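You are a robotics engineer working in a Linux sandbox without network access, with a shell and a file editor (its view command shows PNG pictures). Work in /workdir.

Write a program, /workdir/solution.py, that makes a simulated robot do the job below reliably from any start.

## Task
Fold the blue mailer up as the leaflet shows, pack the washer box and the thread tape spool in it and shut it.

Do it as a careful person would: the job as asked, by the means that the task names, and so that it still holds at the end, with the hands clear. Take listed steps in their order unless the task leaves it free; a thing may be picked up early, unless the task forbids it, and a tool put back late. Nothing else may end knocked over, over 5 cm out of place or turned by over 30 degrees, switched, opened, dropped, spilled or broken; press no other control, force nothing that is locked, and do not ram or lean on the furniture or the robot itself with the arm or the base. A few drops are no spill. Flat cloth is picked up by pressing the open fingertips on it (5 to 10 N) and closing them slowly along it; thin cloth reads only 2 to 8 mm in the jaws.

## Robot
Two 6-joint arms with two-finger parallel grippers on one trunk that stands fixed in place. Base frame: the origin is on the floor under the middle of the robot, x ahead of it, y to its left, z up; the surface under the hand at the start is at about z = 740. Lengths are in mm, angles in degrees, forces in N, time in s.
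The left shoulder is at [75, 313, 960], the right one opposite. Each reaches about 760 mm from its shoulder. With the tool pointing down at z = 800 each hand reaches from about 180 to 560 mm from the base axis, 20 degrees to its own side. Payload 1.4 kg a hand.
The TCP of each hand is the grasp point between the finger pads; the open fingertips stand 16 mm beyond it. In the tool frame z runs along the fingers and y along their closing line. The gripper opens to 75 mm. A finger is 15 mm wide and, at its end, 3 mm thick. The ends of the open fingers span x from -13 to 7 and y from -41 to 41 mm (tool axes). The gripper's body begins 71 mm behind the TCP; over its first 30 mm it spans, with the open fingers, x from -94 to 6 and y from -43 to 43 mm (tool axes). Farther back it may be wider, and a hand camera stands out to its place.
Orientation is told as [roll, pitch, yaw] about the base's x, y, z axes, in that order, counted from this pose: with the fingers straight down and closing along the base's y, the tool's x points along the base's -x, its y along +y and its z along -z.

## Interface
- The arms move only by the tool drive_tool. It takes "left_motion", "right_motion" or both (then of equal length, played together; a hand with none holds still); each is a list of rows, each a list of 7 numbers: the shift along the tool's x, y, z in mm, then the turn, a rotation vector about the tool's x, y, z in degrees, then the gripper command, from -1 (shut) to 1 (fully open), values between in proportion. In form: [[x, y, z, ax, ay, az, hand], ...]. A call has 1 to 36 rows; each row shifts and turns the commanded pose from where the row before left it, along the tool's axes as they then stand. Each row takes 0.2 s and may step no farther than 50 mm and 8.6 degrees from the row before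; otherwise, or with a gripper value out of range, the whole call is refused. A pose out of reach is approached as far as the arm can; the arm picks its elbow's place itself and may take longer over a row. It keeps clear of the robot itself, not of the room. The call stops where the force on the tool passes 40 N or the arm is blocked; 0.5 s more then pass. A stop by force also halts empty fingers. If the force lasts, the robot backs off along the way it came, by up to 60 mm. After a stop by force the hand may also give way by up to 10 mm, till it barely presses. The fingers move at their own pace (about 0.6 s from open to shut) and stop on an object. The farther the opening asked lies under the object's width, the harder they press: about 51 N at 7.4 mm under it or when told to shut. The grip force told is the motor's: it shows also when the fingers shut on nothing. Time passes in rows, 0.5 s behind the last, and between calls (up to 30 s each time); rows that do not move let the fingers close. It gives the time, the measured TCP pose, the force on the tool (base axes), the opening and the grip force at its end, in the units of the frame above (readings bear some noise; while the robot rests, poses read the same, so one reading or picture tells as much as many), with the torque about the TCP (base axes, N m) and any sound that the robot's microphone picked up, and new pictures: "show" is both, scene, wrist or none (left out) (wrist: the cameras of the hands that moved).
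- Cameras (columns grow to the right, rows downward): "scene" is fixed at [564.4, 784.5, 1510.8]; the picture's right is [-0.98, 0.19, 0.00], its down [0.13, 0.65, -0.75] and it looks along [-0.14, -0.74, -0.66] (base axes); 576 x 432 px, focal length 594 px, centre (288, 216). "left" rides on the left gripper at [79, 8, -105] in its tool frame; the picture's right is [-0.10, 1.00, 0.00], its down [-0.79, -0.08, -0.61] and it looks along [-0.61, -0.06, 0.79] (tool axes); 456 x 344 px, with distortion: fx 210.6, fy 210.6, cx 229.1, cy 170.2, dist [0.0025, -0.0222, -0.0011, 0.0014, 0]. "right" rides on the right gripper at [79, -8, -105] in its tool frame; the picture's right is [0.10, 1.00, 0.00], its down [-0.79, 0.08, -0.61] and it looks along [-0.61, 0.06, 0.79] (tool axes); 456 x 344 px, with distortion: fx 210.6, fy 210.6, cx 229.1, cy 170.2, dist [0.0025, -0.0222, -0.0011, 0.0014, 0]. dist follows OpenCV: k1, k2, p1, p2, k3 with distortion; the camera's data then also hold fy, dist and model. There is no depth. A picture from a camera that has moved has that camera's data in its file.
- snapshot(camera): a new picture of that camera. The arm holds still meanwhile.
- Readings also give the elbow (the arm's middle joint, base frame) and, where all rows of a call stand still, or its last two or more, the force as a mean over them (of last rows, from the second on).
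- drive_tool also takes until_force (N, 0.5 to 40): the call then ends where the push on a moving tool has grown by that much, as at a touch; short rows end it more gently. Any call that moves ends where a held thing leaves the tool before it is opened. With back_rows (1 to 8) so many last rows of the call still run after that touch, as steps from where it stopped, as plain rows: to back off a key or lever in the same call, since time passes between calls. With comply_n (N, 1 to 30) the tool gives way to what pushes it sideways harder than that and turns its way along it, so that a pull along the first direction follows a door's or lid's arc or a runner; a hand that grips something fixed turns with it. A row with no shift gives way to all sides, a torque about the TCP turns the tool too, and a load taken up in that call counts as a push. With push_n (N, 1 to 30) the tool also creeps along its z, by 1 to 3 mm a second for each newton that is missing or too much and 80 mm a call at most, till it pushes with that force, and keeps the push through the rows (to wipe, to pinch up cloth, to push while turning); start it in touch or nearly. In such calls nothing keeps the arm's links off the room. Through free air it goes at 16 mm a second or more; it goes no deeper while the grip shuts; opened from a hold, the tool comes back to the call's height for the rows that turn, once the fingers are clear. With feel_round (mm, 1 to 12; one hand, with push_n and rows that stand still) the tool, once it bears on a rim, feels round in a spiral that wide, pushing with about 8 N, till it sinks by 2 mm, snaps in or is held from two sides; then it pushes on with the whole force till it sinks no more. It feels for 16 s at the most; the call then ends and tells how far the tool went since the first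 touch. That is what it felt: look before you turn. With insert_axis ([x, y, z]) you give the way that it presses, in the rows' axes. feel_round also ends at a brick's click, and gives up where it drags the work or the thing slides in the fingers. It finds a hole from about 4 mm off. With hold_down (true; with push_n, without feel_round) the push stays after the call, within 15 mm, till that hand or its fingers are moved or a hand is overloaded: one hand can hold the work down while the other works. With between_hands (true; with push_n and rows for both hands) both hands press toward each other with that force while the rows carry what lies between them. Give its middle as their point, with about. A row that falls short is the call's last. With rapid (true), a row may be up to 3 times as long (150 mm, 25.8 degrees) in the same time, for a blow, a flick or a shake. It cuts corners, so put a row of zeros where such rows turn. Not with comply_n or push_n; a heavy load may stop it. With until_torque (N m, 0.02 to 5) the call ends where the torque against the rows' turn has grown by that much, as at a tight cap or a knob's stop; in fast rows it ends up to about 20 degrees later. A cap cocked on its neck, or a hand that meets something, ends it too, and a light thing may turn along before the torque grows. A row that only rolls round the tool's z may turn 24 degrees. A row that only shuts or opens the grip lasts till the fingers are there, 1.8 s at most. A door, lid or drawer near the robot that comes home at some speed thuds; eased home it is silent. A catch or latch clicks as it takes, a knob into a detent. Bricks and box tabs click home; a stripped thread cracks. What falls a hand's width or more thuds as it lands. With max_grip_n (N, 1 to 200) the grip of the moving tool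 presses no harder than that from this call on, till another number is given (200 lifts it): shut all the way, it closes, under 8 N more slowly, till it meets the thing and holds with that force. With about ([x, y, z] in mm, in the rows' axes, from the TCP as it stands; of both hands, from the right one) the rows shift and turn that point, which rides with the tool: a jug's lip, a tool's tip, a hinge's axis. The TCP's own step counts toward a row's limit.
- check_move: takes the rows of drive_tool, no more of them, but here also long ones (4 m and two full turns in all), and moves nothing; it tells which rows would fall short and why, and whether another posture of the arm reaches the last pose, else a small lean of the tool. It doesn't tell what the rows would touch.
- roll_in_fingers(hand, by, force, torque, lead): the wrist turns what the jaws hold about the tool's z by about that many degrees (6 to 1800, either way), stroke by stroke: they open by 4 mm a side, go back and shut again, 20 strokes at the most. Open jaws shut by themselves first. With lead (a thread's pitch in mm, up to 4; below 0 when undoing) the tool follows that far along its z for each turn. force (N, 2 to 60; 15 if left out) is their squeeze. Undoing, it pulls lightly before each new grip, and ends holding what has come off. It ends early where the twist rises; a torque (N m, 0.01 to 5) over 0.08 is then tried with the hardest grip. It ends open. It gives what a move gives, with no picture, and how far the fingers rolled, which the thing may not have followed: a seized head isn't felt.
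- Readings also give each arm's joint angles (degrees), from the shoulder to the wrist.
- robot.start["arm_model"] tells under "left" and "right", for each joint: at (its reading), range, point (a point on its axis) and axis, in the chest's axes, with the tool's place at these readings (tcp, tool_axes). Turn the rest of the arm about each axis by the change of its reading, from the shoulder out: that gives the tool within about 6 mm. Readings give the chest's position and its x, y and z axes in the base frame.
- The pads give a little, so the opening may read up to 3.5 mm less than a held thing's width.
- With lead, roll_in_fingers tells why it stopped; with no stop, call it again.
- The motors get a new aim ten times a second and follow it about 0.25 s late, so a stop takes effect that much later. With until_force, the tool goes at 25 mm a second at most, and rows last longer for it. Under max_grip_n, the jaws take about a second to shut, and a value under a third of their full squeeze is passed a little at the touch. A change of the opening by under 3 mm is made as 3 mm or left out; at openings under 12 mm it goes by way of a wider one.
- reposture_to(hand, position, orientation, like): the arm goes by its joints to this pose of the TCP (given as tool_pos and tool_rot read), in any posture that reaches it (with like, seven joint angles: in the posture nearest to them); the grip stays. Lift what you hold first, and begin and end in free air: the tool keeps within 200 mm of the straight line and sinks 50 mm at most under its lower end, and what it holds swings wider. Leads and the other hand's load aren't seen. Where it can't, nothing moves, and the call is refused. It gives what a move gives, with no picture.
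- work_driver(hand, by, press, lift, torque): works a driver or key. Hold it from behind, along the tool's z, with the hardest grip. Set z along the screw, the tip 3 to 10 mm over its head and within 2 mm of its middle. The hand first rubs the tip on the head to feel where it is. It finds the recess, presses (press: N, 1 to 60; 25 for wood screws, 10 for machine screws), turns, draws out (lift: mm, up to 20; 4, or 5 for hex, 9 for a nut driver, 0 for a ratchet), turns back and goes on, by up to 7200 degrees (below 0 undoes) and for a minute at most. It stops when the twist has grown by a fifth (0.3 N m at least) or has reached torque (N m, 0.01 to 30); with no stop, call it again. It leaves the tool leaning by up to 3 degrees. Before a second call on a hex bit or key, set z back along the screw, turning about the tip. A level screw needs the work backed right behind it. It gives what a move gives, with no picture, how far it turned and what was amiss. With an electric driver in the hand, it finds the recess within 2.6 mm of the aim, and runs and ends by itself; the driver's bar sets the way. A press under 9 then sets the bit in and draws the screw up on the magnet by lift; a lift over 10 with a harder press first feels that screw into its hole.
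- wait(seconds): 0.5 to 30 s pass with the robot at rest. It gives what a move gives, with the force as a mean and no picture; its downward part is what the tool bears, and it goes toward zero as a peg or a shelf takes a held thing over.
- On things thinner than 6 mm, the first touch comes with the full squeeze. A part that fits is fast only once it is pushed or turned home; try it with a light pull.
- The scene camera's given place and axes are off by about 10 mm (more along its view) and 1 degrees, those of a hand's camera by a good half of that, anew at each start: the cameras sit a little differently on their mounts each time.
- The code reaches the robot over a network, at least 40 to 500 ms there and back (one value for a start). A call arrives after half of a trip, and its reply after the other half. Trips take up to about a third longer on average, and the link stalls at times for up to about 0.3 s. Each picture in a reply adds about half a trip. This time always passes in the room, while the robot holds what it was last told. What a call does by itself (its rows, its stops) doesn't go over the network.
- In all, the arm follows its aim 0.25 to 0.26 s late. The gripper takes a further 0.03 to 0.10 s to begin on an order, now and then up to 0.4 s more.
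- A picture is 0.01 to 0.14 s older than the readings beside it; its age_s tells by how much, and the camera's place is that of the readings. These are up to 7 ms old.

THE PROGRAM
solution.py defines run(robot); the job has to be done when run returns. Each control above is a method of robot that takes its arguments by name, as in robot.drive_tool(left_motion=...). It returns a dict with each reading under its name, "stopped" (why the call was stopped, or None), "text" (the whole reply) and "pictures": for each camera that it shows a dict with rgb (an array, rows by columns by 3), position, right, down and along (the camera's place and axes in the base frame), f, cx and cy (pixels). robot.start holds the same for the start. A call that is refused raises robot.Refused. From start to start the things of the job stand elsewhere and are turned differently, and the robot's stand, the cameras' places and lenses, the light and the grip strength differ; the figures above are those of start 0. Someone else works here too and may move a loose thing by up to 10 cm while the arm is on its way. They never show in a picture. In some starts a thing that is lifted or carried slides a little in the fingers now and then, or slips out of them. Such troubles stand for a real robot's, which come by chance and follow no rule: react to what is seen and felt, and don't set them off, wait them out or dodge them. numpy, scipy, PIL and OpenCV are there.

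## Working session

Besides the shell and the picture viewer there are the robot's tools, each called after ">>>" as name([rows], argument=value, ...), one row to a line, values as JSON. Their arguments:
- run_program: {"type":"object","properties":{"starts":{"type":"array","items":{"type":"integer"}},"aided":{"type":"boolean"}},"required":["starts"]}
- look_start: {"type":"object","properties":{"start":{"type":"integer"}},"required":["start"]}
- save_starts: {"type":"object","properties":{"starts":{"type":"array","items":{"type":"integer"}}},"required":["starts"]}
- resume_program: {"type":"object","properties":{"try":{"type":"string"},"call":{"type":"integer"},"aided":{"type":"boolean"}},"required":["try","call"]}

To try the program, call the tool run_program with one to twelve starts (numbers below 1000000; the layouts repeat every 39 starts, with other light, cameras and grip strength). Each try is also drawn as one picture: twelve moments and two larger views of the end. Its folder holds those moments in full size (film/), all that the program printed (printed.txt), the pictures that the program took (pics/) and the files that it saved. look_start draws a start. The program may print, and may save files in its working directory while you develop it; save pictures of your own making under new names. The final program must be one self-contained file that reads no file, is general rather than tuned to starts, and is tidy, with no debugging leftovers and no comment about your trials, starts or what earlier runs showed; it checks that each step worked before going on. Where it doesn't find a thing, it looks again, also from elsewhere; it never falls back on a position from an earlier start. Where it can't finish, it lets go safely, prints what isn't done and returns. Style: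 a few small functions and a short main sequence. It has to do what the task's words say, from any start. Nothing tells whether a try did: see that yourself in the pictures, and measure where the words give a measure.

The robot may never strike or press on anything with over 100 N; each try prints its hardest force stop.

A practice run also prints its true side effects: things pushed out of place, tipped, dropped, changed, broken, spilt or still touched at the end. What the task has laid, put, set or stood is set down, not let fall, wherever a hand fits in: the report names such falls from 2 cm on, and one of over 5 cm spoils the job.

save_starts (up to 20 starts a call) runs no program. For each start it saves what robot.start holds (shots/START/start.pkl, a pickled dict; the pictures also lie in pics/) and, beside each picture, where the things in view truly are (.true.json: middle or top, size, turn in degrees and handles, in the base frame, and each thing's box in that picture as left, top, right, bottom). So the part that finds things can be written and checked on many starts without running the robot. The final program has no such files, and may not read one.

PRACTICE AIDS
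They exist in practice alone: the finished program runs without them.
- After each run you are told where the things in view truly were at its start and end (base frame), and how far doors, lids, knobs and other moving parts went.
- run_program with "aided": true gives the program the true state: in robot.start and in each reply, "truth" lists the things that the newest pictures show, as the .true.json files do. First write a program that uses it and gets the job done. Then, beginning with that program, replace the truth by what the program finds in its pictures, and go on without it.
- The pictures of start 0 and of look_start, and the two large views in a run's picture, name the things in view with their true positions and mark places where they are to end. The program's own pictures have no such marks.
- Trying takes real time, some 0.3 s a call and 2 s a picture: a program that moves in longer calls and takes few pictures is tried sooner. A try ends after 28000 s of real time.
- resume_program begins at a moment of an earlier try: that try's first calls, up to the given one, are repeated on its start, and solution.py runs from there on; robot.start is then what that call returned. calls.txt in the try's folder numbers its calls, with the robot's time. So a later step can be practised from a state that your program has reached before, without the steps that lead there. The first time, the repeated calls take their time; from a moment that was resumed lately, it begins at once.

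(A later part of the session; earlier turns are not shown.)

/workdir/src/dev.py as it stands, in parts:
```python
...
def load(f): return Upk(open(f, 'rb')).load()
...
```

```bash
cd /workdir/src; sed -n 400,790p steps.py
```

```text
    cell.look(*[state(90, 90, 90)] if cell.clicked else [sprung, state(0, 0, 0), state(90, 80, 100)])
    check(cell.angles[named(side, "outer")] > 80, "the side has sprung open")
    check(cell.clicked or cell.tries > 1, "the tabs haven't clicked home")


# ---------------------------------------------------------------- the goods

FAR, TILTS = 660, (32, 42)
FOLDED = {crease: 90 for crease in PANELS if crease.split()[-1] not in ("floor", "lid", "flap", "wing")}


def rim_points(box, angles):
    return np.einsum("nij,nj->ni", (box @ panel_frames(angles))[RIM_PANEL, :3], np.c_[RIM_START, np.ones(len(RIM_START))])


def grasp(pose, tilt, slope=0, gap=75, force=0, pace=20):
    """The left hand round a good, leaning toward the x of its pose."""
    return aim(pose @ hinge([0, 0, 9], [1, 0, 0], slope), [-tilt / 14, 0, 2 + 6 * sin(tilt)], tilted(tilt), [1, 0, 0], gap,
               force=[0, 0, -force], pace=pace)


def choose_grasp(cell, good, pose, mailer, tilts):
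    """How easily the good can be taken at this pose beside the mailer's points, and by which pose, tilt and slope."""
    def ease(option):
        taking = grasp(*option)
        poses = taking.pose, taking.backed(100).pose, taking.shifted(30 * UP).pose
        return min(*(leeway(-1, each) for each in poses), *(clearance(each, points) / 2 - 4 for each in poses), 14) - abs(option[2]) / 3
    others = [apply(at, GOODS[0].solid * [1.4, 1.4, 1]) for other, at in cell.goods.items() if other is not good and at is not None]
    points = np.vstack([mailer[mailer[:, 2] > TABLE + 10], *others, np.zeros(3)])
    poses = [pose @ frame(turn(UP, heading)) for heading in range(0, 360, 20 if good.round else 180)]
    best = max(product(poses, tilts, (0,) if good.round else (0, -10, 10)), key=ease)
    return ease(best), best


def seek(cell, good, views):
    """Finds the good in these views or, failing that, from elsewhere."""
    for stand in (*STANDS, None):
        cell.goods[good] = find_good(views, good, cell.table, cell.box @ panel_frames(cell.angles))
        if cell.goods[good] is not None:
            return
        check(stand is not None, f"the {good.name} isn't to be seen")
        views = cell.tour(frame(p=50 * UP) @ stand, SURVEY)


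def within_reach(pose):
    """The pose, or one nearer to the left arm if it lies too far out for a grasp."""
    way = (shoulder(-1) - pose[:3, 3]) * [1, 1, 0]
    return frame(p=unit(way) * (norm(way) - FAR + 35)) @ pose if norm(way) > FAR else pose


def draw_near(cell, good):
    """Slides a good within reach, with a fingertip on top of it."""
    def tip(point, height, force=0, pace=15):
        return aim(np.eye(4), point + (good.height + height) * UP, UP + 1.1 * near, np.cross(near, UP),
                   force=force * (near / 2 - UP), pace=pace)
    start, cell.goods[good] = cell.goods[good][:3, 3], within_reach(cell.goods[good])
    end = cell.goods[good][:3, 3]
    near = unit(end - start)
    cell.go(-1, tip(start + 30 * near, 60, pace=35), tip(start, 12), tip(start, -3, 3), tip(end, -3, 3),
            tip(end - 5 * near, 0), tip(end, 50))


def reach_round(cell, good, tilts):
    """Brings the open left hand round the good, with a look from above and one at the end. Gives the grasp."""
    arm, mailer = cell.arms[-1], rim_points(cell.box, cell.angles)
    for looks in range(10):
        if looks and within_reach(cell.goods[good]) is not cell.goods[good]:
            draw_near(cell, good)
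        _, hold = choose_grasp(cell, good, within_reach(cell.goods[good]), mailer, tilts)
        near, over = grasp(*hold).backed(30), grasp(*hold).backed(100, 40)
        far = not looks or arm.opening < 70 or norm(over.pose[:3, 3] - arm.pose()[:3, 3]) > 60
        if far:
            cell.go(-1, over.shifted(60 * UP, 40), over)
        if not far or looks > 3:
            cell.go(-1, over, near, grasp(*hold).backed(14, 10), grasp(*hold, force=1, pace=5))
            seen = find_good([cell.view(-1)], good, cell.table, cell.box @ panel_frames(cell.angles))
            if seen is None or norm(seen[:3, 3] - hold[0][:3, 3]) < 12:
                return hold
            cell.go(-1, near, over)
        seek(cell, good, [cell.view(-1)])
    raise Trouble(f"the hand can't get round the {good.name}")


def pick(cell, good, tilts):
    """Takes the good with the left hand and lifts it a little. Gives the hand's tilt."""
    hold = reach_round(cell, good, tilts)
    cell.go(-1, grasp(*hold, gap=0, force=1), *[grasp(*hold, gap=0)] * 3, grasp(*hold[:2], gap=0).shifted(26 * UP, 15),
            max_grip_n=25)
    check(holds(cell, good), f"the {good.name} wasn't caught")
    return hold[1]


def holds(cell, good):
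    return -6 < cell.arms[-1].opening - good.width < 4


def put(cell, good, pose, tilt, over):
    """Carries the good by way of these poses, sets it down at the last one and lets go."""
    cell.go(-1, *(grasp(each, tilt, gap=0, pace=25) for each in over))
    check(holds(cell, good), f"the {good.name} has slipped out")
    cell.go(-1, grasp(frame(p=12 * UP) @ pose, tilt, gap=0, pace=12), grasp(pose, tilt, gap=0, force=1.5, pace=4))
    check(holds(cell, good), f"the {good.name} has slipped out")
    free = grasp(pose, tilt, gap=good.width + 7)
    cell.go(-1, free, free, free.backed(20, 10), free.backed(45), free.backed(45).shifted(60 * UP), max_grip_n=200)


def swept_points(cell):
    """The points that the blank passes on its way to the edge and on to the bench, and those where the hands work."""
    lays, turned = [cell.box, *route(cell.box, cell.edge_pose, cell.turning)], cell.bench @ frame(turn(UP, 24))
    carried = [flat(*each) for each in np.linspace(place(cell.edge_pose), place(turned), 6)]
    carried += [cell.bench @ frame(turn(UP, yaw)) for yaw in (12, 0, -10)]
    hands = apply(cell.bench, list(product(range(-280, 281, 40), range(-100, 121, 44), [0])))
    return np.vstack([hands, *(rim_points(each, {}) for each in lays), *(rim_points(each, {"back": 45}) for each in carried)])


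def clear_way(cell, good):
    """Moves the good aside if it lies in the blank's way or couldn't be packed from where it is."""
    def suits(pose, margin):
        return (norm((swept - pose[:3, 3])[:, :2], axis=1).min() > 45 + 2 * margin
                and choose_grasp(cell, good, pose, folded, TILTS)[0] > margin)
    swept, folded = swept_points(cell), rim_points(cell.bench, FOLDED)
    if cell.goods[good] is None:
        seek(cell, good, [])
    if suits(cell.goods[good], 3):
        return
    spots = GRID[::5, ::5][(cell.table.room[::5, ::5] > 55) & (norm(GRID[::5, ::5] - shoulder(-1), axis=2) < 720)]
    others = [at[:3, 3] for other, at in cell.goods.items() if other is not good and at is not None]
    poses = [flat(*spot[:2], np.degrees(np.arctan2(*(shoulder(-1) - spot)[1::-1])))
             for spot in sorted(spots, key=lambda spot: norm(spot - cell.goods[good][:3, 3]))
             if all(norm(spot - other) > 95 for other in others)]
    pose = next((pose for margin in (8, 3, 0) for pose in poses if suits(pose, margin)), None)
    check(pose is not None, f"there is no room for the {good.name}")
    tilt = pick(cell, good, [tilt for tilt in (18, *TILTS) if leeway(-1, grasp(pose, tilt).pose) > 0] or TILTS)
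    put(cell, good, pose, tilt, [frame(p=26 * UP) @ pose])
    cell.goods[good] = pose


def carry_in(cell, good):
    """Carries the good round the lid's wing and over the left side, and sets it on the floor's free half."""
    back_to_bench(cell)
    tilt = pick(cell, good, TILTS)
    start = apply(inv(cell.box), cell.goods[good][:3, 3])
    x, y = 31 * cell.free_half, tilt - 29
    way = [(-205, np.clip(start[1], 0, 110), 26), (-205, -5, 26), (-150, -5, 72), (x, -5, 72), (x, y, 62), (x, y, 3)]
    *over, slot = [cell.box @ frame(turn(UP, -90), point) for point in way]
    put(cell, good, slot, tilt, over)
    cell.rest({-1: [cell.arms[-1].aim.shifted(-130 * cell.box[:3, 0] - 20 * cell.box[:3, 1])]})


def pack(cell, good):
    """Puts the good in the box, unless it has slipped into it already."""
    spot = find_inside(cell.look(), good, cell.box) if cell.tries else None
    if spot is None:
        carry_in(cell, good)
        spot = find_inside(cell.look(), good, cell.box)
    check(spot is not None, f"the {good.name} isn't in the box")
    cell.goods[good], cell.free_half = None, -1 if spot[0] > 0 else 1


# ---------------------------------------------------------------- the lid

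LID_CREASE = np.array([0, 53.9, 59.5])


def lidded(box, side, lean):
    """The lid's frame, like a wall's, at this lean from the vertical."""
    return walled(box @ frame(p=58 * UP), side, 1, 90 + lean)


def flapped(box, side, lean, bend):
    return lidded(box, side, lean) @ frame(turn([-1, 0, 0], bend), 104.7 * UP)


def lean_of_lid(cell):
    return cell.angles["back"] + cell.angles["lid"] - 90


def take_lid(cell, side):
    """One hand holds the box by the lid, from the side, across the wing that is still flat."""
    def grip(lean, gap=0, press=0):
        return aim(lidded(cell.box, side, lean), [59, 0, 28], tilted(65), -UP, gap, force=[0, 0, -press])
    if cell.holder != side:
        around = grip(lean_of_lid(cell), 56)
        cell.go(side, around.backed(125, 40), around, around.opened(0), grip(0, press=3), grip(0, press=3))
        check(pinches_card(cell, side), "the lid wasn't caught")
        cell.angles["lid"] = 90 - cell.angles["back"]
        cell.hold(side)
        cell.look()


def take_flap(cell, side):
    """One hand holds the box by the folded flap."""
    F = flapped(cell.box, side, lean_of_lid(cell), cell.angles["flap"])
    around, pressed = (aim(F, [44, 0, 22], tilted(45), [1, 0, 0], gap, force=-press * F[2, :3]) for gap, press in ((40, 0), (0, 5)))
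    cell.go(side, around.backed(70, 40), around, around.opened(0), pressed, pressed)
    check(pinches_card(cell, side), "the flap wasn't caught")
    cell.hold(side)
    cell.look()


def fold_wing(cell, side):
    """One finger sweeps the wing inward; the other gets behind the lid, and both squeeze the wing on."""
    def sweep(angle, gap=0, force=0, clear=0, out=35):
        normal = np.array([-sin(angle), cos(angle), 0])
        point = [77 + out * cos(angle), out * sin(angle), np.interp(angle, [90, 150], [48, 36])]
        point = point - (clear + np.interp(angle, [0, 80, 100], [5.5, 4.5, 1.5])) * normal
        wrist = tilted(65) + [0, np.interp(angle, [0, 60, 95, 135], [.14, .25, .25, .05]), 0]
        return aim(lidded(cell.box, side, lean_of_lid(cell)), point, wrist, -UP, gap, [0, -1, 0],
                   force * normal * [1, angle < 100, 0], pace=14)
    cell.work(sweep(0, clear=14).backed(50, 40), sweep(0, clear=14), sweep(20, 0, .9), sweep(40, 0, 1.7))
    cell.work(sweep(60, 0, 2.3), sweep(78, 46, 2.9))
    cell.work(sweep(95, 46, 3.3), sweep(115, 41, 3), sweep(135, 29, 2))
    cell.work(sweep(150, 19.3, out=32), sweep(160, 14, out=31))
    cell.wait(6)
    cell.work(sweep(135, 32, 1), sweep(110, 43), sweep(85, 46, clear=6), sweep(85, 46, clear=6).backed(45))
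    cell.rest({side: []})
    cell.look({named(side, "wing"): 92})
    check(cell.angles[named(side, "wing")] > 86, "a wing doesn't stay in")


def fold_first_wing(cell):
    back_to_bench(cell)
    take_lid(cell, -1)
    fold_wing(cell, 1)


def fold_flap(cell):
    """Pokes the flap over, only so far that it still springs against the front wall when shut."""
    def poke(angle, force=0, clear=0, pace=10):
        normal = np.array([0, cos(angle), -sin(angle)])
        out = np.interp(angle, [50, 100], [44, 37])
        point = [25, out * sin(angle), 104.7 + out * cos(angle)] - (5 + clear) * normal
        wrist = tilted(np.interp(angle, [0, 90], [36, 24])) + [0, .12, 0]
        return aim(lidded(cell.box, 1, lean_of_lid(cell)), point, wrist, [1, 0, 0],
                   force=force * np.array([0, cos(angle - 18), -sin(angle - 18)]), pace=pace)
    take_lid(cell, -1)
    cell.work(poke(0, clear=16).backed(55, 40), poke(0, clear=16, pace=20), poke(10, 1.5))
    reached, force = 10, 3
    for _ in range(14):
        goal = min(reached + 15, 104)
        cell.work(poke(goal, force))
        _, ahead, up = apply(inv(lidded(cell.box, 1, lean_of_lid(cell))), cell.arms[1].pose()[:3, 3])
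        reached = np.degrees(np.arctan2(ahead, up - 104.7)) + 7
        force = np.clip(force + (goal - reached) / 8, 3, 10)
        if reached > 100:
            break
    cell.wait(4)
    cell.work(poke(80, 2), poke(55, clear=8), poke(55, clear=8).backed(50))
    cell.rest({1: []})
    cell.look({"flap": 62})
    check(cell.angles["flap"] > 45, "the flap doesn't stay bent")


def fold_second_wing(cell):
    if cell.holder:
        let_go(cell, -1, 125, 36)
        cell.look()
    take_flap(cell, 1)
    fold_wing(cell, -1)
    let_go(cell, 1, gap=36)
    cell.look()


def straddle(box, lean, bend, force, loose=0):
    """The right hand astride the crease between lid and flap, with a finger on each."""
    front = apply(flapped(np.eye(4), 1, lean, bend), [0, -1.5, 33])
    gap = apply(lidded(np.eye(4), 1, lean), [0, -1.5, (front[2] - 60) / cos(lean)])[1] - front[1]
    return aim(box, front, tilted(np.interp(lean, [0, 26], [32, 12])), [1, 0, 0], gap + loose, [0, 1, 0],
               [0, -force / 10, -force], pace=12)


def wedged(cell):
    """The lid's lean and the flap's bend, as the places of the fingertips on them tell."""
    arm = cell.arms[1]
    tips = apply(inv(cell.box) @ arm.pose(), [[3, s * arm.opening / 2, 0] for s in (1, -1)]) - LID_CREASE
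    front, rear = sorted(tips, key=lambda tip: tip[1])
    lean = np.degrees(np.arctan2(-rear[1], rear[2])) + 1
    _, back, up = turn([1, 0, 0], -lean) @ front
    return lean, np.degrees(np.arctan2(-back, up - 104.7)) + 5


def tighten_wedge(cell, least):
    """Squeezes the flap toward the lid till it will pass behind the front wall, but not till it loses its spring."""
    for _ in range(4):
        (lean, bend), here = wedged(cell), cell.arms[1].aim
        check(cell.angles["flap"] > 97 and abs(lean - lean_of_lid(cell)) < 9, "the flap has slipped from the fingers")
        if bend > least:
            return
        cell.go(1, Aim(here.pose, here.gap - max(3, (least + 5 - bend) / 2.5), here.load, 4))
        cell.look({"lid": cell.angles["lid"], "flap": 116})
    raise Trouble("the flap doesn't bend far enough")


def tuck_flap(cell):
    """Wedges flap and lid between the fingers, and turns the hand about the lid's crease till the flap is in."""
    def at(lean, *grip):
        return straddle(cell.box @ hinge(LID_CREASE, [1, 0, 0], rest * (1 - lean / 48)), lean, *grip)
    rest = max(lean_of_lid(cell) - 3, 0)
    over = at(0, cell.angles["flap"], 0, 14)
    cell.go(1, over.shifted(cell.box[:3, :3] @ [60, -30, 40], 40), over.backed(20, 25), over, at(6, 85, 2.2, 14),
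            at(11, 100, 3.6, 10), at(16, 102, 4), at(26, 116, 4.7))
    cell.look({"lid": 24 + rest / 2, "flap": 110})
    for lean, least in ((46, 116), (72, 113)):
        tighten_wedge(cell, least)
        here, crease = cell.arms[1].aim, apply(cell.box, LID_CREASE)
        cell.go(1, *(Aim(hinge(crease, cell.box[:3, 0], angle) @ here.pose, here.gap, here.load, 12)
                     for angle in np.linspace(0, lean - lean_of_lid(cell), 4)[1:]))
        cell.look({"lid": lean, "flap": 120})
    check(lean_of_lid(cell) > 64 and cell.angles["flap"] > 95, "the flap hasn't gone in")


def shut(cell):
    """Tucks the flap in, presses the lid home and looks at it from low down."""
    def on_lid(lean, force=0, lift=0):
        point = apply(lidded(np.eye(4), 1, lean), [0, -1.5 - lift, 72])
        return aim(cell.box, point, [.15, .05, 1], [1, 0, 0], 66, [0, -1, 0], [0, 0, -force], [-33 * force, 0, 0], 12)
    if cell.tries:
        cell.look(*({"lid": lean, "flap": 80} for lean in (15, 45, 80)))
    if lean_of_lid(cell) < 64:
        tuck_flap(cell)
    else:
        cell.go(1, on_lid(73, lift=40))
    cell.go(1, on_lid(73, 4))
    cell.go(1, on_lid(82, 5.5), on_lid(90, 7), on_lid(91, 9))
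    cell.wait(12)
    cell.rest({1: [on_lid(90, 3), on_lid(90, lift=10), on_lid(90, lift=60)]})
    cell.go(1, aim(cell.box, [200, -40, 40], [.85, -.1, .5], [0, -1, 0], pace=30))
    cell.angles["flap"] = 88
    cell.look({"lid": 90})
    cell.rest({1: []})
    check(lean_of_lid(cell) > 85, "the lid doesn't stay shut")


# ---------------------------------------------------------------- the job

def get_clear(cell, side):
    """Lets go of what this hand holds, of a good only on the ground, and takes the hand back."""
    arm = cell.arms[side]
    here = arm.aim.opened(arm.aim.gap)
    if here.gap == 0 and arm.opening > 35:
        here = here.shifted((TABLE + 14 - here.pose[2, 3]) * UP, 10)
    slack = here.opened(min(arm.opening + 24, 75))
    if cell.bench is not None and norm(arm.pose() - home(cell.bench, side).pose) > 20:
        cell.go(side, here, slack, slack, slack.backed(60, 20), slack.backed(60).shifted(50 * UP), max_grip_n=200)
        cell.rest({side: []})


def attempt(cell, step, *args):
    """Tries a step up to four times, with a new look after each mishap. Gives what went wrong at last, or None."""
    for cell.tries in range(4):
        try:
            if cell.tries and cell.bench is not None:
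                cell.look()
            step(cell, *args)
            return None
        except (Trouble, cell.robot.Refused) as trouble:
            mishap = trouble
        cell.hold(None)
        for side in (1, -1) * 2:
            with suppress(Trouble, cell.robot.Refused):
                get_clear(cell, side)
    return mishap


STEPS = [("finding the things", survey),
         *((f"clearing the {good.name} out of the way", clear_way, good) for good in GOODS),
         ("sliding the blank to the edge", slide_to_edge),
         ("measuring the arms", measure_arms),
         ("raising the front and the back wall", swing_floor),
         ("creasing the front wall", crease_front),
         ("creasing the back wall", crease_back),
         *((f"folding in the {named(side, WALL[wall])} ear", fold_ear, side, wall) for side in (1, -1) for wall in (-1, 1)),
         *((f"locking the {named(side, 'side')}", fold_side, side) for side in (-1, 1)),
         *((f"packing the {good.name}", pack, good) for good in GOODS),
         ("folding the right wing", fold_first_wing),
         ("folding the flap", fold_flap),
         ("folding the left wing", fold_second_wing),
         ("shutting the lid", shut)]


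def run(robot):
    cell = Cell(robot)
    for index, (name, *step) in enumerate(STEPS):
        if mishap := attempt(cell, *step):
            print(f"Gave up {name}: {mishap}. Not done: {', '.join(name for name, *_ in STEPS[index:])}.")
            return
    print("The mailer is folded, packed and shut.")
```

```bash
cd /workdir/src; cat dev.py x1.py dry.py t9.py t24.py t25.py x3.py; cat lg.sh
```

```text
# ================================================================ dev harness
import pickle, os, io, glob, time, sys, traceback
np.set_printoptions(precision=1, suppress=True, linewidth=220)
G_ = globals()
class Pk(pickle.Pickler):
    def persistent_id(s, o):
        if isinstance(o, type) and G_.get(o.__name__) is o and o.__name__ in ('Cell', 'Arm', 'Aim', 'View', 'Table'): return o.__name__
        if isinstance(o, Good): return 'good%d' % GOODS.index(o)
        if isinstance(o, Spy): return 'robot'
class Upk(pickle.Unpickler):
    def persistent_load(s, k): return GOODS[int(k[4:])] if k.startswith('good') else None if k == 'robot' else G_[k]
def dump(o, f):
    with open(f, 'wb') as h: Pk(h).dump(o)
def load(f): return Upk(open(f, 'rb')).load()
def _vs(s):
    d = {k: v for k, v in s.__dict__.items() if k not in ('known', 'blue', 'rgb')}
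    if '_png' not in d: d['_png'] = s._png = cv2.imencode('.png', s.rgb)[1].tobytes()
    return d
def _vl(s, d): s.__dict__.update(d); s.rgb = cv2.imdecode(np.frombuffer(d['_png'], np.uint8), 1)
View.__getstate__, View.__setstate__ = _vs, _vl
def log(*a):
    with open('log.txt', 'a') as f: print(*a, file=f)
def tname(n):
    n = n.replace('blue mailer ', '').replace('wall top', 'top').replace(' wall', '').replace('lid wing', 'wing')
    return 'flap' if 'flap' in n else n
def sh(n): return n.replace('right ', 'R').replace('left ', 'L').replace('front ear', 'fe').replace('back ear', 'be').replace('outer', 'o').replace('inner', 'i').replace('top', 't').replace('wing', 'w')
class Spy:
    def __init__(s, r, n=0, true=None): s.r, s.start, s.n, s.last, s.lastn, s.true, s.fresh = r, r.start, n, r.start, n, true or {}, set(); s.note(r.start)
    def note(s, rep):
        for t in rep.get('truth') or []: s.true[tname(t['name'])] = t; s.fresh.add(tname(t['name']))
    def __getattr__(s, k):
        if k == 'Refused': return s.r.Refused
        def f(**kw):
            rep = getattr(s.r, k)(**kw); s.n += 1; s.note(rep)
            if 'left_tool_pos' in rep: s.last, s.lastn = rep, s.n
            for l in rep['text'].split('\n'):
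                if l and not l.startswith(('time_s', 'left_', 'right_', 'chest', 'left joints', 'right joints', 'stops so far')) and (k != 'snapshot' or 'heard' in l): log('    TEXT', s.n, l[:170])
            return rep
        return f
def truth_line(c):
    T = c.robot.true
    if 'blue mailer' not in T: return ''
    m = T['blue mailer']
    return 'true %s %s t%s ' % (m['centre'], m['yaw'], m['tilt']) + ' '.join('%s=%.0f%s' % (sh(k), T[k]['now'], '' if k in c.robot.fresh else '?') for k in PANELS if k in T and abs(T[k].get('now', 0)) > 3)
def wrap(cls, name, after=None, before=None):
    f = getattr(cls, name)
    def g(s, *a, **k):
        b = before(s, *a, **k) if before else None
        try: return f(s, *a, **k)
        finally:
            if after: after(s, b, *a, **k)
    setattr(cls, name, g)
def caller():
    f = sys._getframe(2)
    while f.f_code.co_name in ('g', 'go', 'rest', 'move', 'caller', 'moved', 'tour', 'brace'): f = f.f_back
    return '%s:%d' % (f.f_code.co_name, f.f_lineno)
def moved(c, b, ways, **k):
    M = c.box if c.box is not None else np.eye(4); out = []
    for side in ways:
        a = c.arms[side]; T, W = inv(M) @ a.pose(), inv(M) @ a.aim.pose
        out.append('%s p%s e%s o%.1f' % (a.name[0], T[:3, 3].round(), (T - W)[:3, 3], a.opening))
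    log('  #%d %s t%.0f' % (c.robot.n, caller(), c.robot.last['time_s']), ' | '.join(out))
    if caller().split(':')[0] in PEEK or caller() in PEEK:
        c.robot.fresh = set()
        for side in ways: c.view(side)
        log('       ', truth_line(c))
def viewed(f):
    def g(c, side):
        v = f(c, side); dump(v, 'v%03d.pkl' % c.robot.n); return v
    return g
def before_look(c, *a, **k):
    if not (a and isinstance(a[0], list)): c.robot.fresh = set()
    return dict(box=c.box, angles=dict(c.angles), n=c.robot.n, holder=c.holder, t=time.process_time())
def looked(c, b, *a, **k):
    log('  LOOK %d %s cpu %.1f est %s' % (c.robot.n, caller(), time.process_time() - b['t'], place(c.box)), ' '.join('%s=%.0f' % (sh(k), v) for k, v in c.angles.items() if abs(v) > 3))
    log('       ', truth_line(c))
    if not (a and isinstance(a[0], list)): dump(dict(b, end=c.robot.n, args=a, true=c.robot.true, fresh=c.robot.fresh, box2=c.box, angles2=c.angles), 'look%03d.pkl' % c.robot.n)
    else: log('        edge %.0f %.0f' % (np.degrees(np.arctan2(*c.table.inward[1::-1])), c.table.edge), 'goal', None if c.edge_pose is None else place(c.edge_pose), 'errors', c.arms[-1].errors, c.arms[1].errors)
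PEEK = ()
Cell.view = viewed(Cell.view)
wrap(Cell, 'move', moved); wrap(Cell, 'look', looked, before_look); wrap(Cell, 'see_blank', looked, before_look)
def sig(r): return np.r_[r['time_s'] / 3, r['left_tool_pos'], r['right_tool_pos'], r['left_tool_rot'], r['right_tool_rot']]
def dev_run(robot, steps, upto=None):
    first = None
    if robot.start['time_s'] > 1:
        fs = sorted(glob.glob('/workdir/runs/*/sig_*.npy'))[::-1]; f = min(fs, key=lambda f: norm(np.load(f) - sig(robot.start)).round(0))
        d = load(f.replace('sig_', 'st_').replace('.npy', '.pkl')); cell = d['cell']; cell.robot = Spy(robot, d['n'], d['true']); cell.__dict__.setdefault('clicked', False); first = d['name']
        log('resumed', f, norm(np.load(f) - sig(robot.start)))
    else: cell = Cell(Spy(robot))
    for name, step, *args in steps:
        if first and name != first: continue
        first = None; r = cell.robot
        if r.lastn:
            key = '%03d_%s' % (r.lastn, name.replace(' ', '-')); dump(dict(cell=cell, n=r.lastn, name=name, true=r.true), 'st_%s.pkl' % key); np.save('sig_%s.npy' % key, sig(r.last))
        if name == upto: break
        log('== %s (call %d)' % (name, r.lastn))
        try: DO(cell, step, *args)
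        except Exception as e:
            log('FAILED', name, traceback.format_exc(limit=-3) if not isinstance(e, Trouble) else e); print('FAILED', name, e)
            r.fresh = set(); [cell.view(s) for s in NAME]; log('       ', truth_line(cell)); break
    log('end', cell.robot.last['time_s'], 'cpu %.0f' % time.process_time())
def DO(cell, step, *args):
    def logged(cell, *a):
        try: step(cell, *a)
        except Exception as e: log('TROUBLE', step.__name__, e); print('TROUBLE', step.__name__, e); raise
    m = attempt(cell, logged, *args)
    if m: raise m
SPLIT = ()
def splitting(f):
    def g(c, ways, **k):
        who = caller()
        if who.split(':')[0] not in SPLIT and who not in SPLIT: return f(c, ways, **k)
        for i in range(max(map(len, ways.values()))):
            f(c, {s: [w[min(i, len(w) - 1)]] for s, w in ways.items()}, **k); k = {}
            c.robot.fresh = set(); ims = [c.robot.snapshot(camera='scene')['pictures']['scene']['rgb']] + [c.robot.snapshot(camera=NAME[s])['pictures'][NAME[s]]['rgb'] for s in (-1, 1)]
            cv2.imwrite('s%03d.png' % (c.robot.n - 3), np.hstack([cv2.resize(i, (576, 432)) for i in ims])[..., ::-1]); log('       ', truth_line(c))
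    return g
Cell.move = splitting(Cell.move)
NAMES='survey clearS clearW slide measure swing front back earRF earRB earLF earLB sideL sideR packS packW wingR flap wingL shut'.split()
STEPS=[(n,*s[1:]) for n,s in zip(NAMES,STEPS)]+[('end',None)]
PEEK=()
def run(robot): dev_run(robot,STEPS,'end')
exec(open('tv.py').read())
# dry run of a step on a stub cell: prints joints/leeway of each aim
class Stub(Cell):
    def __init__(s,y,angles={},verbose=False):
        s.arms=mkarms(); s.bench=s.box=flat(400,y,-90+y/10); s.angles={**dict.fromkeys(PANELS,0),**angles}; s.holder=s.held=s.grip=None; s.clicked=True; s.tries=0; s.out=[]; s.goods={}
        for h,a in s.arms.items(): a.aim=home(s.box,h); a.q=a.wanted=inverse(h,a.aim.pose); a.opening=2.5; a.lead=np.zeros(6)
    def move(s,ways,**k):
        for h,w in ways.items():
            for a in w: s.out.append((caller(),h,a)); s.arms[h].aim=a; s.arms[h].q=inverse(h,a.pose)
    def wait(s,t): pass
    def look(s,*g):
        if g: s.angles.update(g[0])
    def show(s,below=8):
        for c,h,a in s.out:
            l=leeway(h,a.pose)
            if l<below: print('  ',c,NAME[h][0],apply(inv(s.bench),a.pose[:3,3]).round(),inverse(h,a.pose).round(),'%.0f'%l)
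        s.out=[]
def check(*a): pass
def handpts(gap):
    D=[0,2,8,16,26,36,46,56,72,87]; TH=[3,3.4,4.5,5.9,7.6,11.6,15.8,20,24,27]; XM=[-4,-6,-12,-20.6,-28.8,-37,-45.6,-54,-68,-72]
    P={'tip':[],'fing':[]}
    for d in np.arange(0,88,4.):
        for x in np.linspace(np.interp(d,D,XM),6,6):
            for y in (0,np.interp(d,D,TH)*np.interp(x,[np.interp(d,D,XM),6],[.5,1])):
                for s in(-1,1): P['tip' if d<25 else 'fing'].append([x,s*(gap/2+y),-d])
    P['palm']=np.mgrid[-94:7:10,-43:44:8.6,-117:-86:10].reshape(3,-1).T
    a=np.arange(0,360,30); P['cyl']=[[-44+32*cos(t),32*sin(t),-d] for t in a for d in range(117,200,12)]
    P['cam']=np.r_[np.mgrid[60:101:10,-22:23:11,-146:-109:12].reshape(3,-1).T,np.linspace([-10,0,-150],[80,0,-135],10)]
    return {k:np.array(v,float) for k,v in P.items()}
def armpts(side,q,gap):
    T=forward(side,q)[0]; H={k:apply(T,v) for k,v in handpts(gap).items()}
    J5=apply(T,[-44,0,-182.3]); R=turn([0,0,side],q[0])@turn([0,1,0],q[1]+q[2]-90+q[3]); a=np.arange(0,360,30)
    H['hous']=np.array([J5+R@[32*cos(t),32*sin(t),d] for t in a for d in range(0,91,15)]+[J5+R@[-74+36*cos(t),w,36*sin(t)] for t in a for w in (-36,0,36)])
    return H
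def pdist(X,poly):
    poly=np.array(poly,float); a=poly; b=np.roll(poly,-1,0); p=X[:,None,:2]
    t=np.clip(((p-a)*(b-a)).sum(-1)/(((b-a)**2).sum(-1)+1e-9),0,1); d=np.linalg.norm(p-a-t[...,None]*(b-a),axis=-1).min(1)
    ins=(((a[:,1]>p[...,1])!=(b[:,1]>p[...,1]))&(p[...,0]<(b[:,0]-a[:,0])*(p[...,1]-a[:,1])/(b[:,1]-a[:,1]+1e-12)+a[:,0])).sum(1)%2==1
    return np.hypot(np.where(ins,0,d),np.maximum(abs(X[:,2]-1.5)-1.5,0))
def sweep(c,angles,skip=(),near=12,tip=2,lee=8,n=3,pair=True):
    """clearances along the recorded ways, with the box at the bench"""
    from scipy.spatial import cKDTree
    fr=dict(zip(PANELS,c.bench@panel_frames(angles))); last=dict(getattr(c,'from_',{h:home(c.bench,h) for h in NAME}))
    clip=lambda h,a:np.clip(inverse(h,a.pose),*(JOINT_RANGE+[1,-1]).T)
    for who,h,a in c.out:
        out={}
        for s in np.linspace(0,1,n+1)[1:]:
            H=armpts(h,clip(h,last[h])*(1-s)+s*clip(h,a),last[h].gap*(1-s)+s*a.gap)
            for k,X in H.items():
                for nme,F in fr.items():
                    if any(w in nme for w in skip) and k in('tip','fing'): continue
                    d=pdist(apply(inv(F),X),PANELS[nme][3]).min()
                    if d<(tip if k=='tip' else near if k!='fing' else near/2): out[k+':'+sh(nme)]=min(d,out.get(k+':'+sh(nme),99))
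                if k!='tip' and X[:,2].min()-TABLE<near: out[k+':table']=min(X[:,2].min()-TABLE,out.get(k+':table',99))
            if pair:
                d=cKDTree(np.vstack(list(armpts(-h,clip(-h,last[-h]),last[-h].gap).values()))).query(np.vstack(list(H.values())))[0].min()
                if d<60: out['OTHER']=min(d,out.get('OTHER',99))
        last[h]=a; l=leeway(h,a.pose)
        if out or l<lee: print('  ',who,NAME[h][0],apply(inv(c.bench),a.pose[:3,3]).round(),('%s lee %.0f'%(inverse(h,a.pose).round(),l)) if l<lee else '',' '.join('%s=%.0f'%kv for kv in out.items()))
    c.out=[]; c.from_=last
exec(open('dry.py').read())
E4={named(s,w+' ear'):88 for s in NAME for w in ('front','back')}
for y in (0,-76):
    print('=====',y)
    c=Stub(y,dict(front=82,back=42)); c.box=c.bench@frame(turn(UP,-10)); crease_back(c); c.show(7)
    for side in (1,-1):
      for wall in (1,-1):
        c=Stub(y,dict(front=86,back=74)); fold_ear(c,side,wall); c.show(7)
    for side in (-1,1):
        A=dict(front=86,back=74,**E4); c=Stub(y,A); fold_side(c,side); c.show(7)
        A.update({named(side,k):v for k,v in zip(('outer','top','inner'),(52,48,63))}); c=Stub(y,A); c.holder=-side; c.held=c.arms[-side].aim; fold_side(c,side); c.out=c.out[:6]; print('sprung'); sweep(c,A,near=12,tip=4,lee=7,skip=['outer'])
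    c=Stub(y,dict(FOLDED)); fold_first_wing(c); fold_flap(c); fold_second_wing(c); c.angles['flap']=62
    tighten_wedge=lambda *c:0; shut(c); c.show(7)
exec(open('dry.py').read())
E4={named(s,w+' ear'):88 for s in NAME for w in ('front','back')}
def allaims(x,y,yaw):
    out=[]
    def S(a):
        c=Stub(y,a); c.bench=c.box=flat(x,y,yaw); out.append(c); return c
    c=S(dict(front=82,back=42)); c.box=c.bench@frame(turn(UP,-10)); crease_back(c)
    c=S({}); c.box=flat(400,136,-121); crease_front(c)
    for side in (1,-1):
      for wall in (1,-1): fold_ear(S(dict(front=86,back=74)),side,wall)
    for side in (-1,1): fold_side(S(dict(front=86,back=74,**E4)),side)
    c=S(dict(FOLDED)); fold_first_wing(c); fold_flap(c); fold_second_wing(c); c.angles['flap']=62; shut(c)
    c=S({}); c.move({s:[aim(sided(c.bench,s),*w,75) for w in WORK_VIEWS] for s in NAME})
    return [o for c in out for o in c.out]
tighten_wedge=lambda *c:0
def j4(side,q):
    T=forward(side,q)[0]; J5=apply(T,[-44,0,-182.3]); R=turn([0,0,side],q[0])@turn([0,1,0],q[1]+q[2]-90+q[3]); return J5-74*R[:,0],J5
n=unit([1,-1,0])
for x,y,k in ((400,0,.1),(400,40,.1),(400,80,.1),(400,120,.1),(380,0,.1),(380,40,.1),(380,80,.1),(400,80,0),(380,60,0)):
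    A=allaims(x,y,-90+y*k); D={}; L={}
    for who,h,a in A:
        w=who.split(':')[0]; q=np.clip(inverse(h,a.pose),*JOINT_RANGE.T); L[w]=min(L.get(w,99),leeway(h,a.pose))
        if h==1: D[w]=max(D.get(w,0),*(p@n for p in j4(h,q)))
    print(x,y,k,' '.join('%s=%.0f'%kv for kv in sorted(D.items(),key=lambda kv:-kv[1])[:5]),'| lee',' '.join('%s=%.0f'%kv for kv in sorted(L.items(),key=lambda kv:kv[1])[:7]))
exec(open('t24.py').read().split('for x,y,k')[0])
for x,y,k in ((400,60,.1),(400,0,.1),(400,-84,.1)):
    print(y)
    for who,h,a in allaims(x,y,-90+y*k):
        l=leeway(h,a.pose); q=inverse(h,a.pose); d=max(p@n for p in j4(h,np.clip(q,*JOINT_RANGE.T)))
        if who.split(":")[0] in ("shut","tuck_flap") and (l<12 or h==1 and d>520): print(who,NAME[h][0],apply(inv(flat(x,y,-90+y*k)),a.pose[:3,3]).round(),q.round(),'lee %.0f'%l,'depth %.0f z %.0f'%(d,j4(h,q)[0][2]-740) if h==1 else '')
def run(robot):
    arm=Arm(-1,robot.start)
    def ok(T):
        rows=[]; cur=arm.command
        for P in (frame(p=[120,0,150])@T,frame(p=[80,0,0])@T,T):
            s=TIP@inv(cur)@P@inv(TIP); rows.append([*s[:3,3],*rotvec(s[:3,:3]),.92]); cur=P
        t=robot.check_move(left_motion=np.array(rows).tolist())['text']
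        return 'short' not in t, t
    for y,yaw,cam in ((150,-90,-1),(150,-90,1),(150,-105,-1),(150,-75,-1)):
      for slope in (60,66,72,78):
        lo,hi=150,320
        pose=lambda x:aim(flat(x,y,yaw),[0,0,-15],[0,-cos(slope),sin(slope)],[cam,0,0],72,UP).pose
        for _ in range(6):
            m=(lo+hi)/2; good,t=ok(pose(m))
            if good: hi=m
            else: lo=m; last=t
        T=pose(hi); print(y,yaw,cam,slope,'min tip x %.0f'%hi,'my trunk %.0f'%outside(apply(T, np.vstack(HAND)), [-90, -430, 815], [150, 430, 895]),inverse(-1,T).round())
    print(last[:400])
#!/bin/bash
# lg.sh run start from [to]
sed -n "/== $3/,/== ${4:-zzz}/p" /workdir/runs/$(printf %03d $((10#$1)))_start$2/log.txt | grep -v -e '^        edge' -e 'stops so far' | sed -E 's/ +/ /g; s/\[ /[/g; s/\.0\b//g; s/\. / /g; s/\.\]/]/g' | cut -c1-${W:-170}
```

```bash
cd /workdir; ls shots/33 shots/33/* | head -20; ls runs | tail -30; ls runs/046_start33 | head -30; cat src/t19.py src/tv.py src/t26.py src/t28.py
```

```text
shots/33/start.pkl

shots/33:
pics
start.pkl

shots/33/pics:
000_left.json
000_left.png
000_left.true.json
000_right.json
000_right.png
000_right.true.json
000_scene.json
000_scene.png
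000_scene.true.json
062_start13
062_start29
062_start36
062_start43
062_start57
062_start8
063_start57
064_start1
064_start10
064_start11
064_start12
064_start2
064_start3
064_start5
064_start6
064_start7
064_start9
065_start14
065_start15
065_start16
065_start17
065_start19
065_start20
065_start21
065_start23
065_start24
065_start25
065_start26
065_start27
066_start33
calls.txt
film
film.png
pics
printed.txt
solution.py
st_1.pkl
st_10.pkl
st_11.pkl
st_13.pkl
st_15.pkl
st_17.pkl
st_19.pkl
st_20.pkl
st_4.pkl
st_7.pkl
v002_left.pkl
v003_right.pkl
v005_left.pkl
v006_right.pkl
v008_left.pkl
v009_right.pkl
v012_left.pkl
v014_left.pkl
v016_left.pkl
v018_left.pkl
v021_right.pkl
v023_scene.pkl
exec(open('tv.py').read())
ims=[]
def px(p): return np.int32((np.asarray(p)[...,:2]-GRID[0,0,:2])/CELL)[...,::-1]
for run in sys.argv[1:]:
    f=sorted(glob.glob('/workdir/runs/%s/st_*_clearS.pkl'%run))[0]; c=load(f)['cell']; V=[v for v,*_ in c.sights[0]]
    c.table=Table(V,c.lays[0])
    im=top_image(V).copy()
    e=cv2.morphologyEx(np.uint8(c.table.room>0),cv2.MORPH_GRADIENT,np.ones((2,2)))>0; im[e]=(0,0,255)
    goal=choose_edge_pose(c.table)
    lays=route(c.box,goal,choose_turning_place(c.table,c.box,goal)) if 'route' in globals() else None
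    if lays is None:
        lays=[c.box]
        for _ in range(14): lays.append(next_lay(c.table,lays[-1],goal))
    for i,l in enumerate(lays):
        for p in px(rim_points(l,{})[RIM_IS_CUT]): cv2.circle(im,tuple(map(int,p)),0,(255,255,255) if i<len(lays)-1 else (0,255,0))
    im=np.ascontiguousarray(im[::-1,::-1]); cv2.putText(im,run[9:]+' n%d'%len(lays),(5,15),0,.5,(0,255,255)); ims.append(im)
sheet(ims,3,1.15)
# offline helpers
import pickle,glob,time,os,sys
for f in ('core','model','vision','cell','steps','dev'):
    if os.path.exists('/workdir/src/%s.py'%f): exec(open('/workdir/src/%s.py'%f).read())
np.set_printoptions(precision=1,suppress=True,linewidth=200)
def se3(v): return frame(Rotation.from_rotvec(v[3:]).as_matrix(),v[:3])
NOM={-1:inv(TIP)@se3([79.2,7.7,-104.2,-0.4964,-0.5475,1.6017]),1:inv(TIP)@se3([79.2,-7.8,-104.4,-0.5337,-0.4839,1.4153])}
def mkarms():
    A={}
    for h in NOM:
        a=Arm.__new__(Arm); a.side=h; a.name=NAME[h]; a.errors=np.zeros(15); a.mount=NOM[h]; a.cast=.31; A[h]=a
    return A
def loadold(f,A,cal=False):
    d=pickle.load(open(f,'rb'))
    for h,a in A.items():
        a.q=d['q'][a.name]; a.opening=d['op'][a.name]
        if cal: a.errors=np.r_[d['mis'][a.name],np.zeros(9)]; a.mount=inv(TIP)@d['mount'][a.name]
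    s=-1 if d['cam']=='left' else 1
    A[s].told_mount=inv(forward(s,A[s].q)[0])@camera_frame(d['pic'])
    v=View(A[s],A[-s],d['pic']); v.d=d; return v
def overlay(v,img,gam=.7):
    o=(255*(v.rgb[...,::-1]/255)**gam*(.7+.3*v.known[...,None])).astype(np.uint8); e=cv2.morphologyEx(np.uint8(img),cv2.MORPH_GRADIENT,np.ones((2,2)))>0; o[e]=(0,0,255); return o
def sheet(ims,cols,sc=1):
    ims=[cv2.resize(i if i.ndim==3 else np.dstack([i]*3),None,fx=sc,fy=sc,interpolation=cv2.INTER_AREA) for i in ims]
    while len(ims)%cols: ims.append(ims[0]*0)
    cv2.imwrite('/workdir/tmp/a.png',np.vstack([np.hstack(ims[i:i+cols]) for i in range(0,len(ims),cols)]))
def top_image(V): return np.dstack([mosaic(V,[v.rgb[...,c] for v in V])[0] for c in (2,1,0)]).astype(np.uint8)
import glob,re,numpy as np,collections,sys
D=collections.defaultdict(list)
for f in sorted(glob.glob('/workdir/runs/%s_*/log.txt'%sys.argv[1])):
    if '064_start12' in f: continue
    for l in open(f):
        m=re.match(r'\s+#\d+ (\w+):(\d+)',l)
        if m:
            for e in re.findall(r' e\[([^\]]*)\]',l): D[m[1]].append(np.linalg.norm([float(x) for x in e.split()]))
print(' '.join('%s=%.0f/%.0f'%(k,np.median(v),max(v)) for k,v in sorted(D.items(),key=lambda kv:-max(kv[1]))))
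exec(open('lk.py').read())
src=open('vision.py').read(); src=src[src.index('def find_inside'):].replace('return points.reshape(-1, 3)[share.argmax()] if share.max() > .52 else None','return "%.2f(%.0f)"%(share.max(),points.reshape(-1, 3)[share.argmax()][0])'); exec(src)
for run in sorted(glob.glob('/workdir/runs/06[24]_*')):
    run=run.split('/')[-1]; out=[]
    for st in ('packS','packW','wingR'):
        f=glob.glob('/workdir/runs/%s/st_*_%s.pkl'%(run,st))
        if not f: continue
        n0=int(f[0].split('st_')[-1][:3]); d=getlook(run,n0+2)
        out.append(' '.join(find_inside(d['views'],g,d['box2']) for g in GOODS))
    print(run,' | '.join(out))
```

>>> look_start(start=33)

```text
time_s: 0.0
left_tool_pos: [158.5, 541.1, 1014.5]
left_tool_rot: [0.5, 0.2, 0.1]
left_contact_force: [0.8, -0.2, -0.3]
left_ft_torque: [0.01, 0.02, 0.0]
left_opening: 75.0
left_grasp_force: 0.1
left_joint angles: [-59.2, 1.8, 0.0, 95.0, 82.9, 90.4, -59.0]
left_elbow: [74.0, 323.9, 1224.0]
right_tool_pos: [314.8, -346.1, 949.5]
right_tool_rot: [-0.5, 0.8, -0.1]
right_contact_force: [0.0, -0.1, 0.6]
right_ft_torque: [-0.05, 0.01, -0.02]
right_opening: 75.0
right_grasp_force: 0.1
right_joint angles: [-8.4, 7.7, 0.0, 103.5, 69.5, 90.6, -8.4]
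right_elbow: [115.0, -307.9, 1221.9]
chest position: [0.1, -0.0, 959.9]
chest axes: [[1.0, 0.0, 0.0], [0.0, 1.0, 0.0], [0.0, 0.0, 1.0]]
pictures: runs/067_start33/pics/000_scene.png, runs/067_start33/pics/000_right.png, runs/067_start33/pics/000_left.png
```

View /workdir/runs/067_start33/pics/000_scene.png

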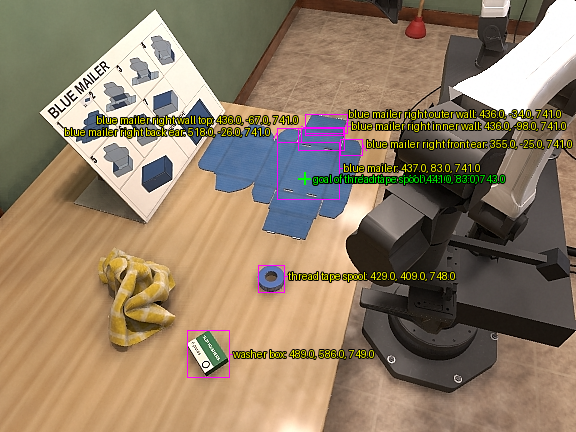

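```bash
cd /workdir; cat runs/066_start33/printed.txt; python3 -c "
import json
for t in json.load(open('shots/33/pics/000_scene.true.json')).get('things',[]) if isinstance(json.load(open('shots/33/pics/000_scene.true.json')),dict) else json.load(open('shots/33/pics/000_scene.true.json')):
    if 'mailer ' not in t['name']: print(t)
"
```

```text
150 -90 -1 60 min tip x 230 my trunk 0 [ 61.  20. 152.  -9. 116. -33.]
150 -90 -1 66 min tip x 222 my trunk 5 [ 58.  20. 150.  -3. 110. -34.]
150 -90 -1 72 min tip x 216 my trunk 17 [ 55.  20. 147.   2. 105. -36.]
150 -90 -1 78 min tip x 208 my trunk 27 [ 53.  21. 145.   7. 100. -38.]
150 -90 1 60 min tip x 285 my trunk 46 [ 33.  18. 161. -25. 106. 119.]
150 -90 1 66 min tip x 275 my trunk 58 [ 31.  16. 158. -15. 102. 119.]
150 -90 1 72 min tip x 264 my trunk 65 [ 30.  16. 155.  -7.  99. 119.]
150 -90 1 78 min tip x 251 my trunk 70 [ 29.  17. 152.   1.  96. 119.]
150 -105 -1 60 min tip x 240 my trunk 0 [ 58.  19. 158. -19. 110. -51.]
150 -105 -1 66 min tip x 243 my trunk 8 [ 54.  19. 153. -11. 105. -53.]
150 -105 -1 72 min tip x 238 my trunk 20 [ 52.  20. 148.  -3. 101. -54.]
150 -105 -1 78 min tip x 230 my trunk 25 [ 51.  21. 144.   5.  97. -55.]
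150 -75 -1 60 min tip x 222 my trunk 0 [ 61.  23. 146.   3. 119. -16.]
150 -75 -1 66 min tip x 208 my trunk 0 [ 59.  21. 146.   6. 113. -17.]
150 -75 -1 72 min tip x 208 my trunk 6 [ 55.  21. 145.   8. 107. -21.]
150 -75 -1 78 min tip x 206 my trunk 18 [ 51.  22. 143.  10. 101. -24.]
left hand would fall short: row 3 (row 3: the arm would meet the robot's body; short by 4.0 mm and 0.0 degrees; no clear posture reaches the last pose from here; it does with the tool turned by [-4.0, 14.0, 0.0] degrees about the base axes)
{'name': 'blue mailer', 'centre': [437.0, 83.0, 741.0], 'size': [176.0, 108.0, 3.0], 'yaw': -90.0, 'tilt': 0, 'foot_top_z': [740.0, 743.0], 'box': [277, 142, 339, 199]}
{'name': 'washer box', 'centre': [489.0, 586.0, 749.0], 'size': [65.0, 45.0, 18.0], 'yaw': 142.0, 'tilt': 0, 'foot_top_z': [740.0, 758.0], 'box': [187, 330, 229, 377]}
{'name': 'thread tape spool', 'centre': [429.0, 409.0, 748.0], 'size': [52.0, 52.0, 16.0], 'yaw': 73.0, 'tilt': 0, 'foot_top_z': [740.0, 756.0], 'box': [258, 265, 284, 292]}
```

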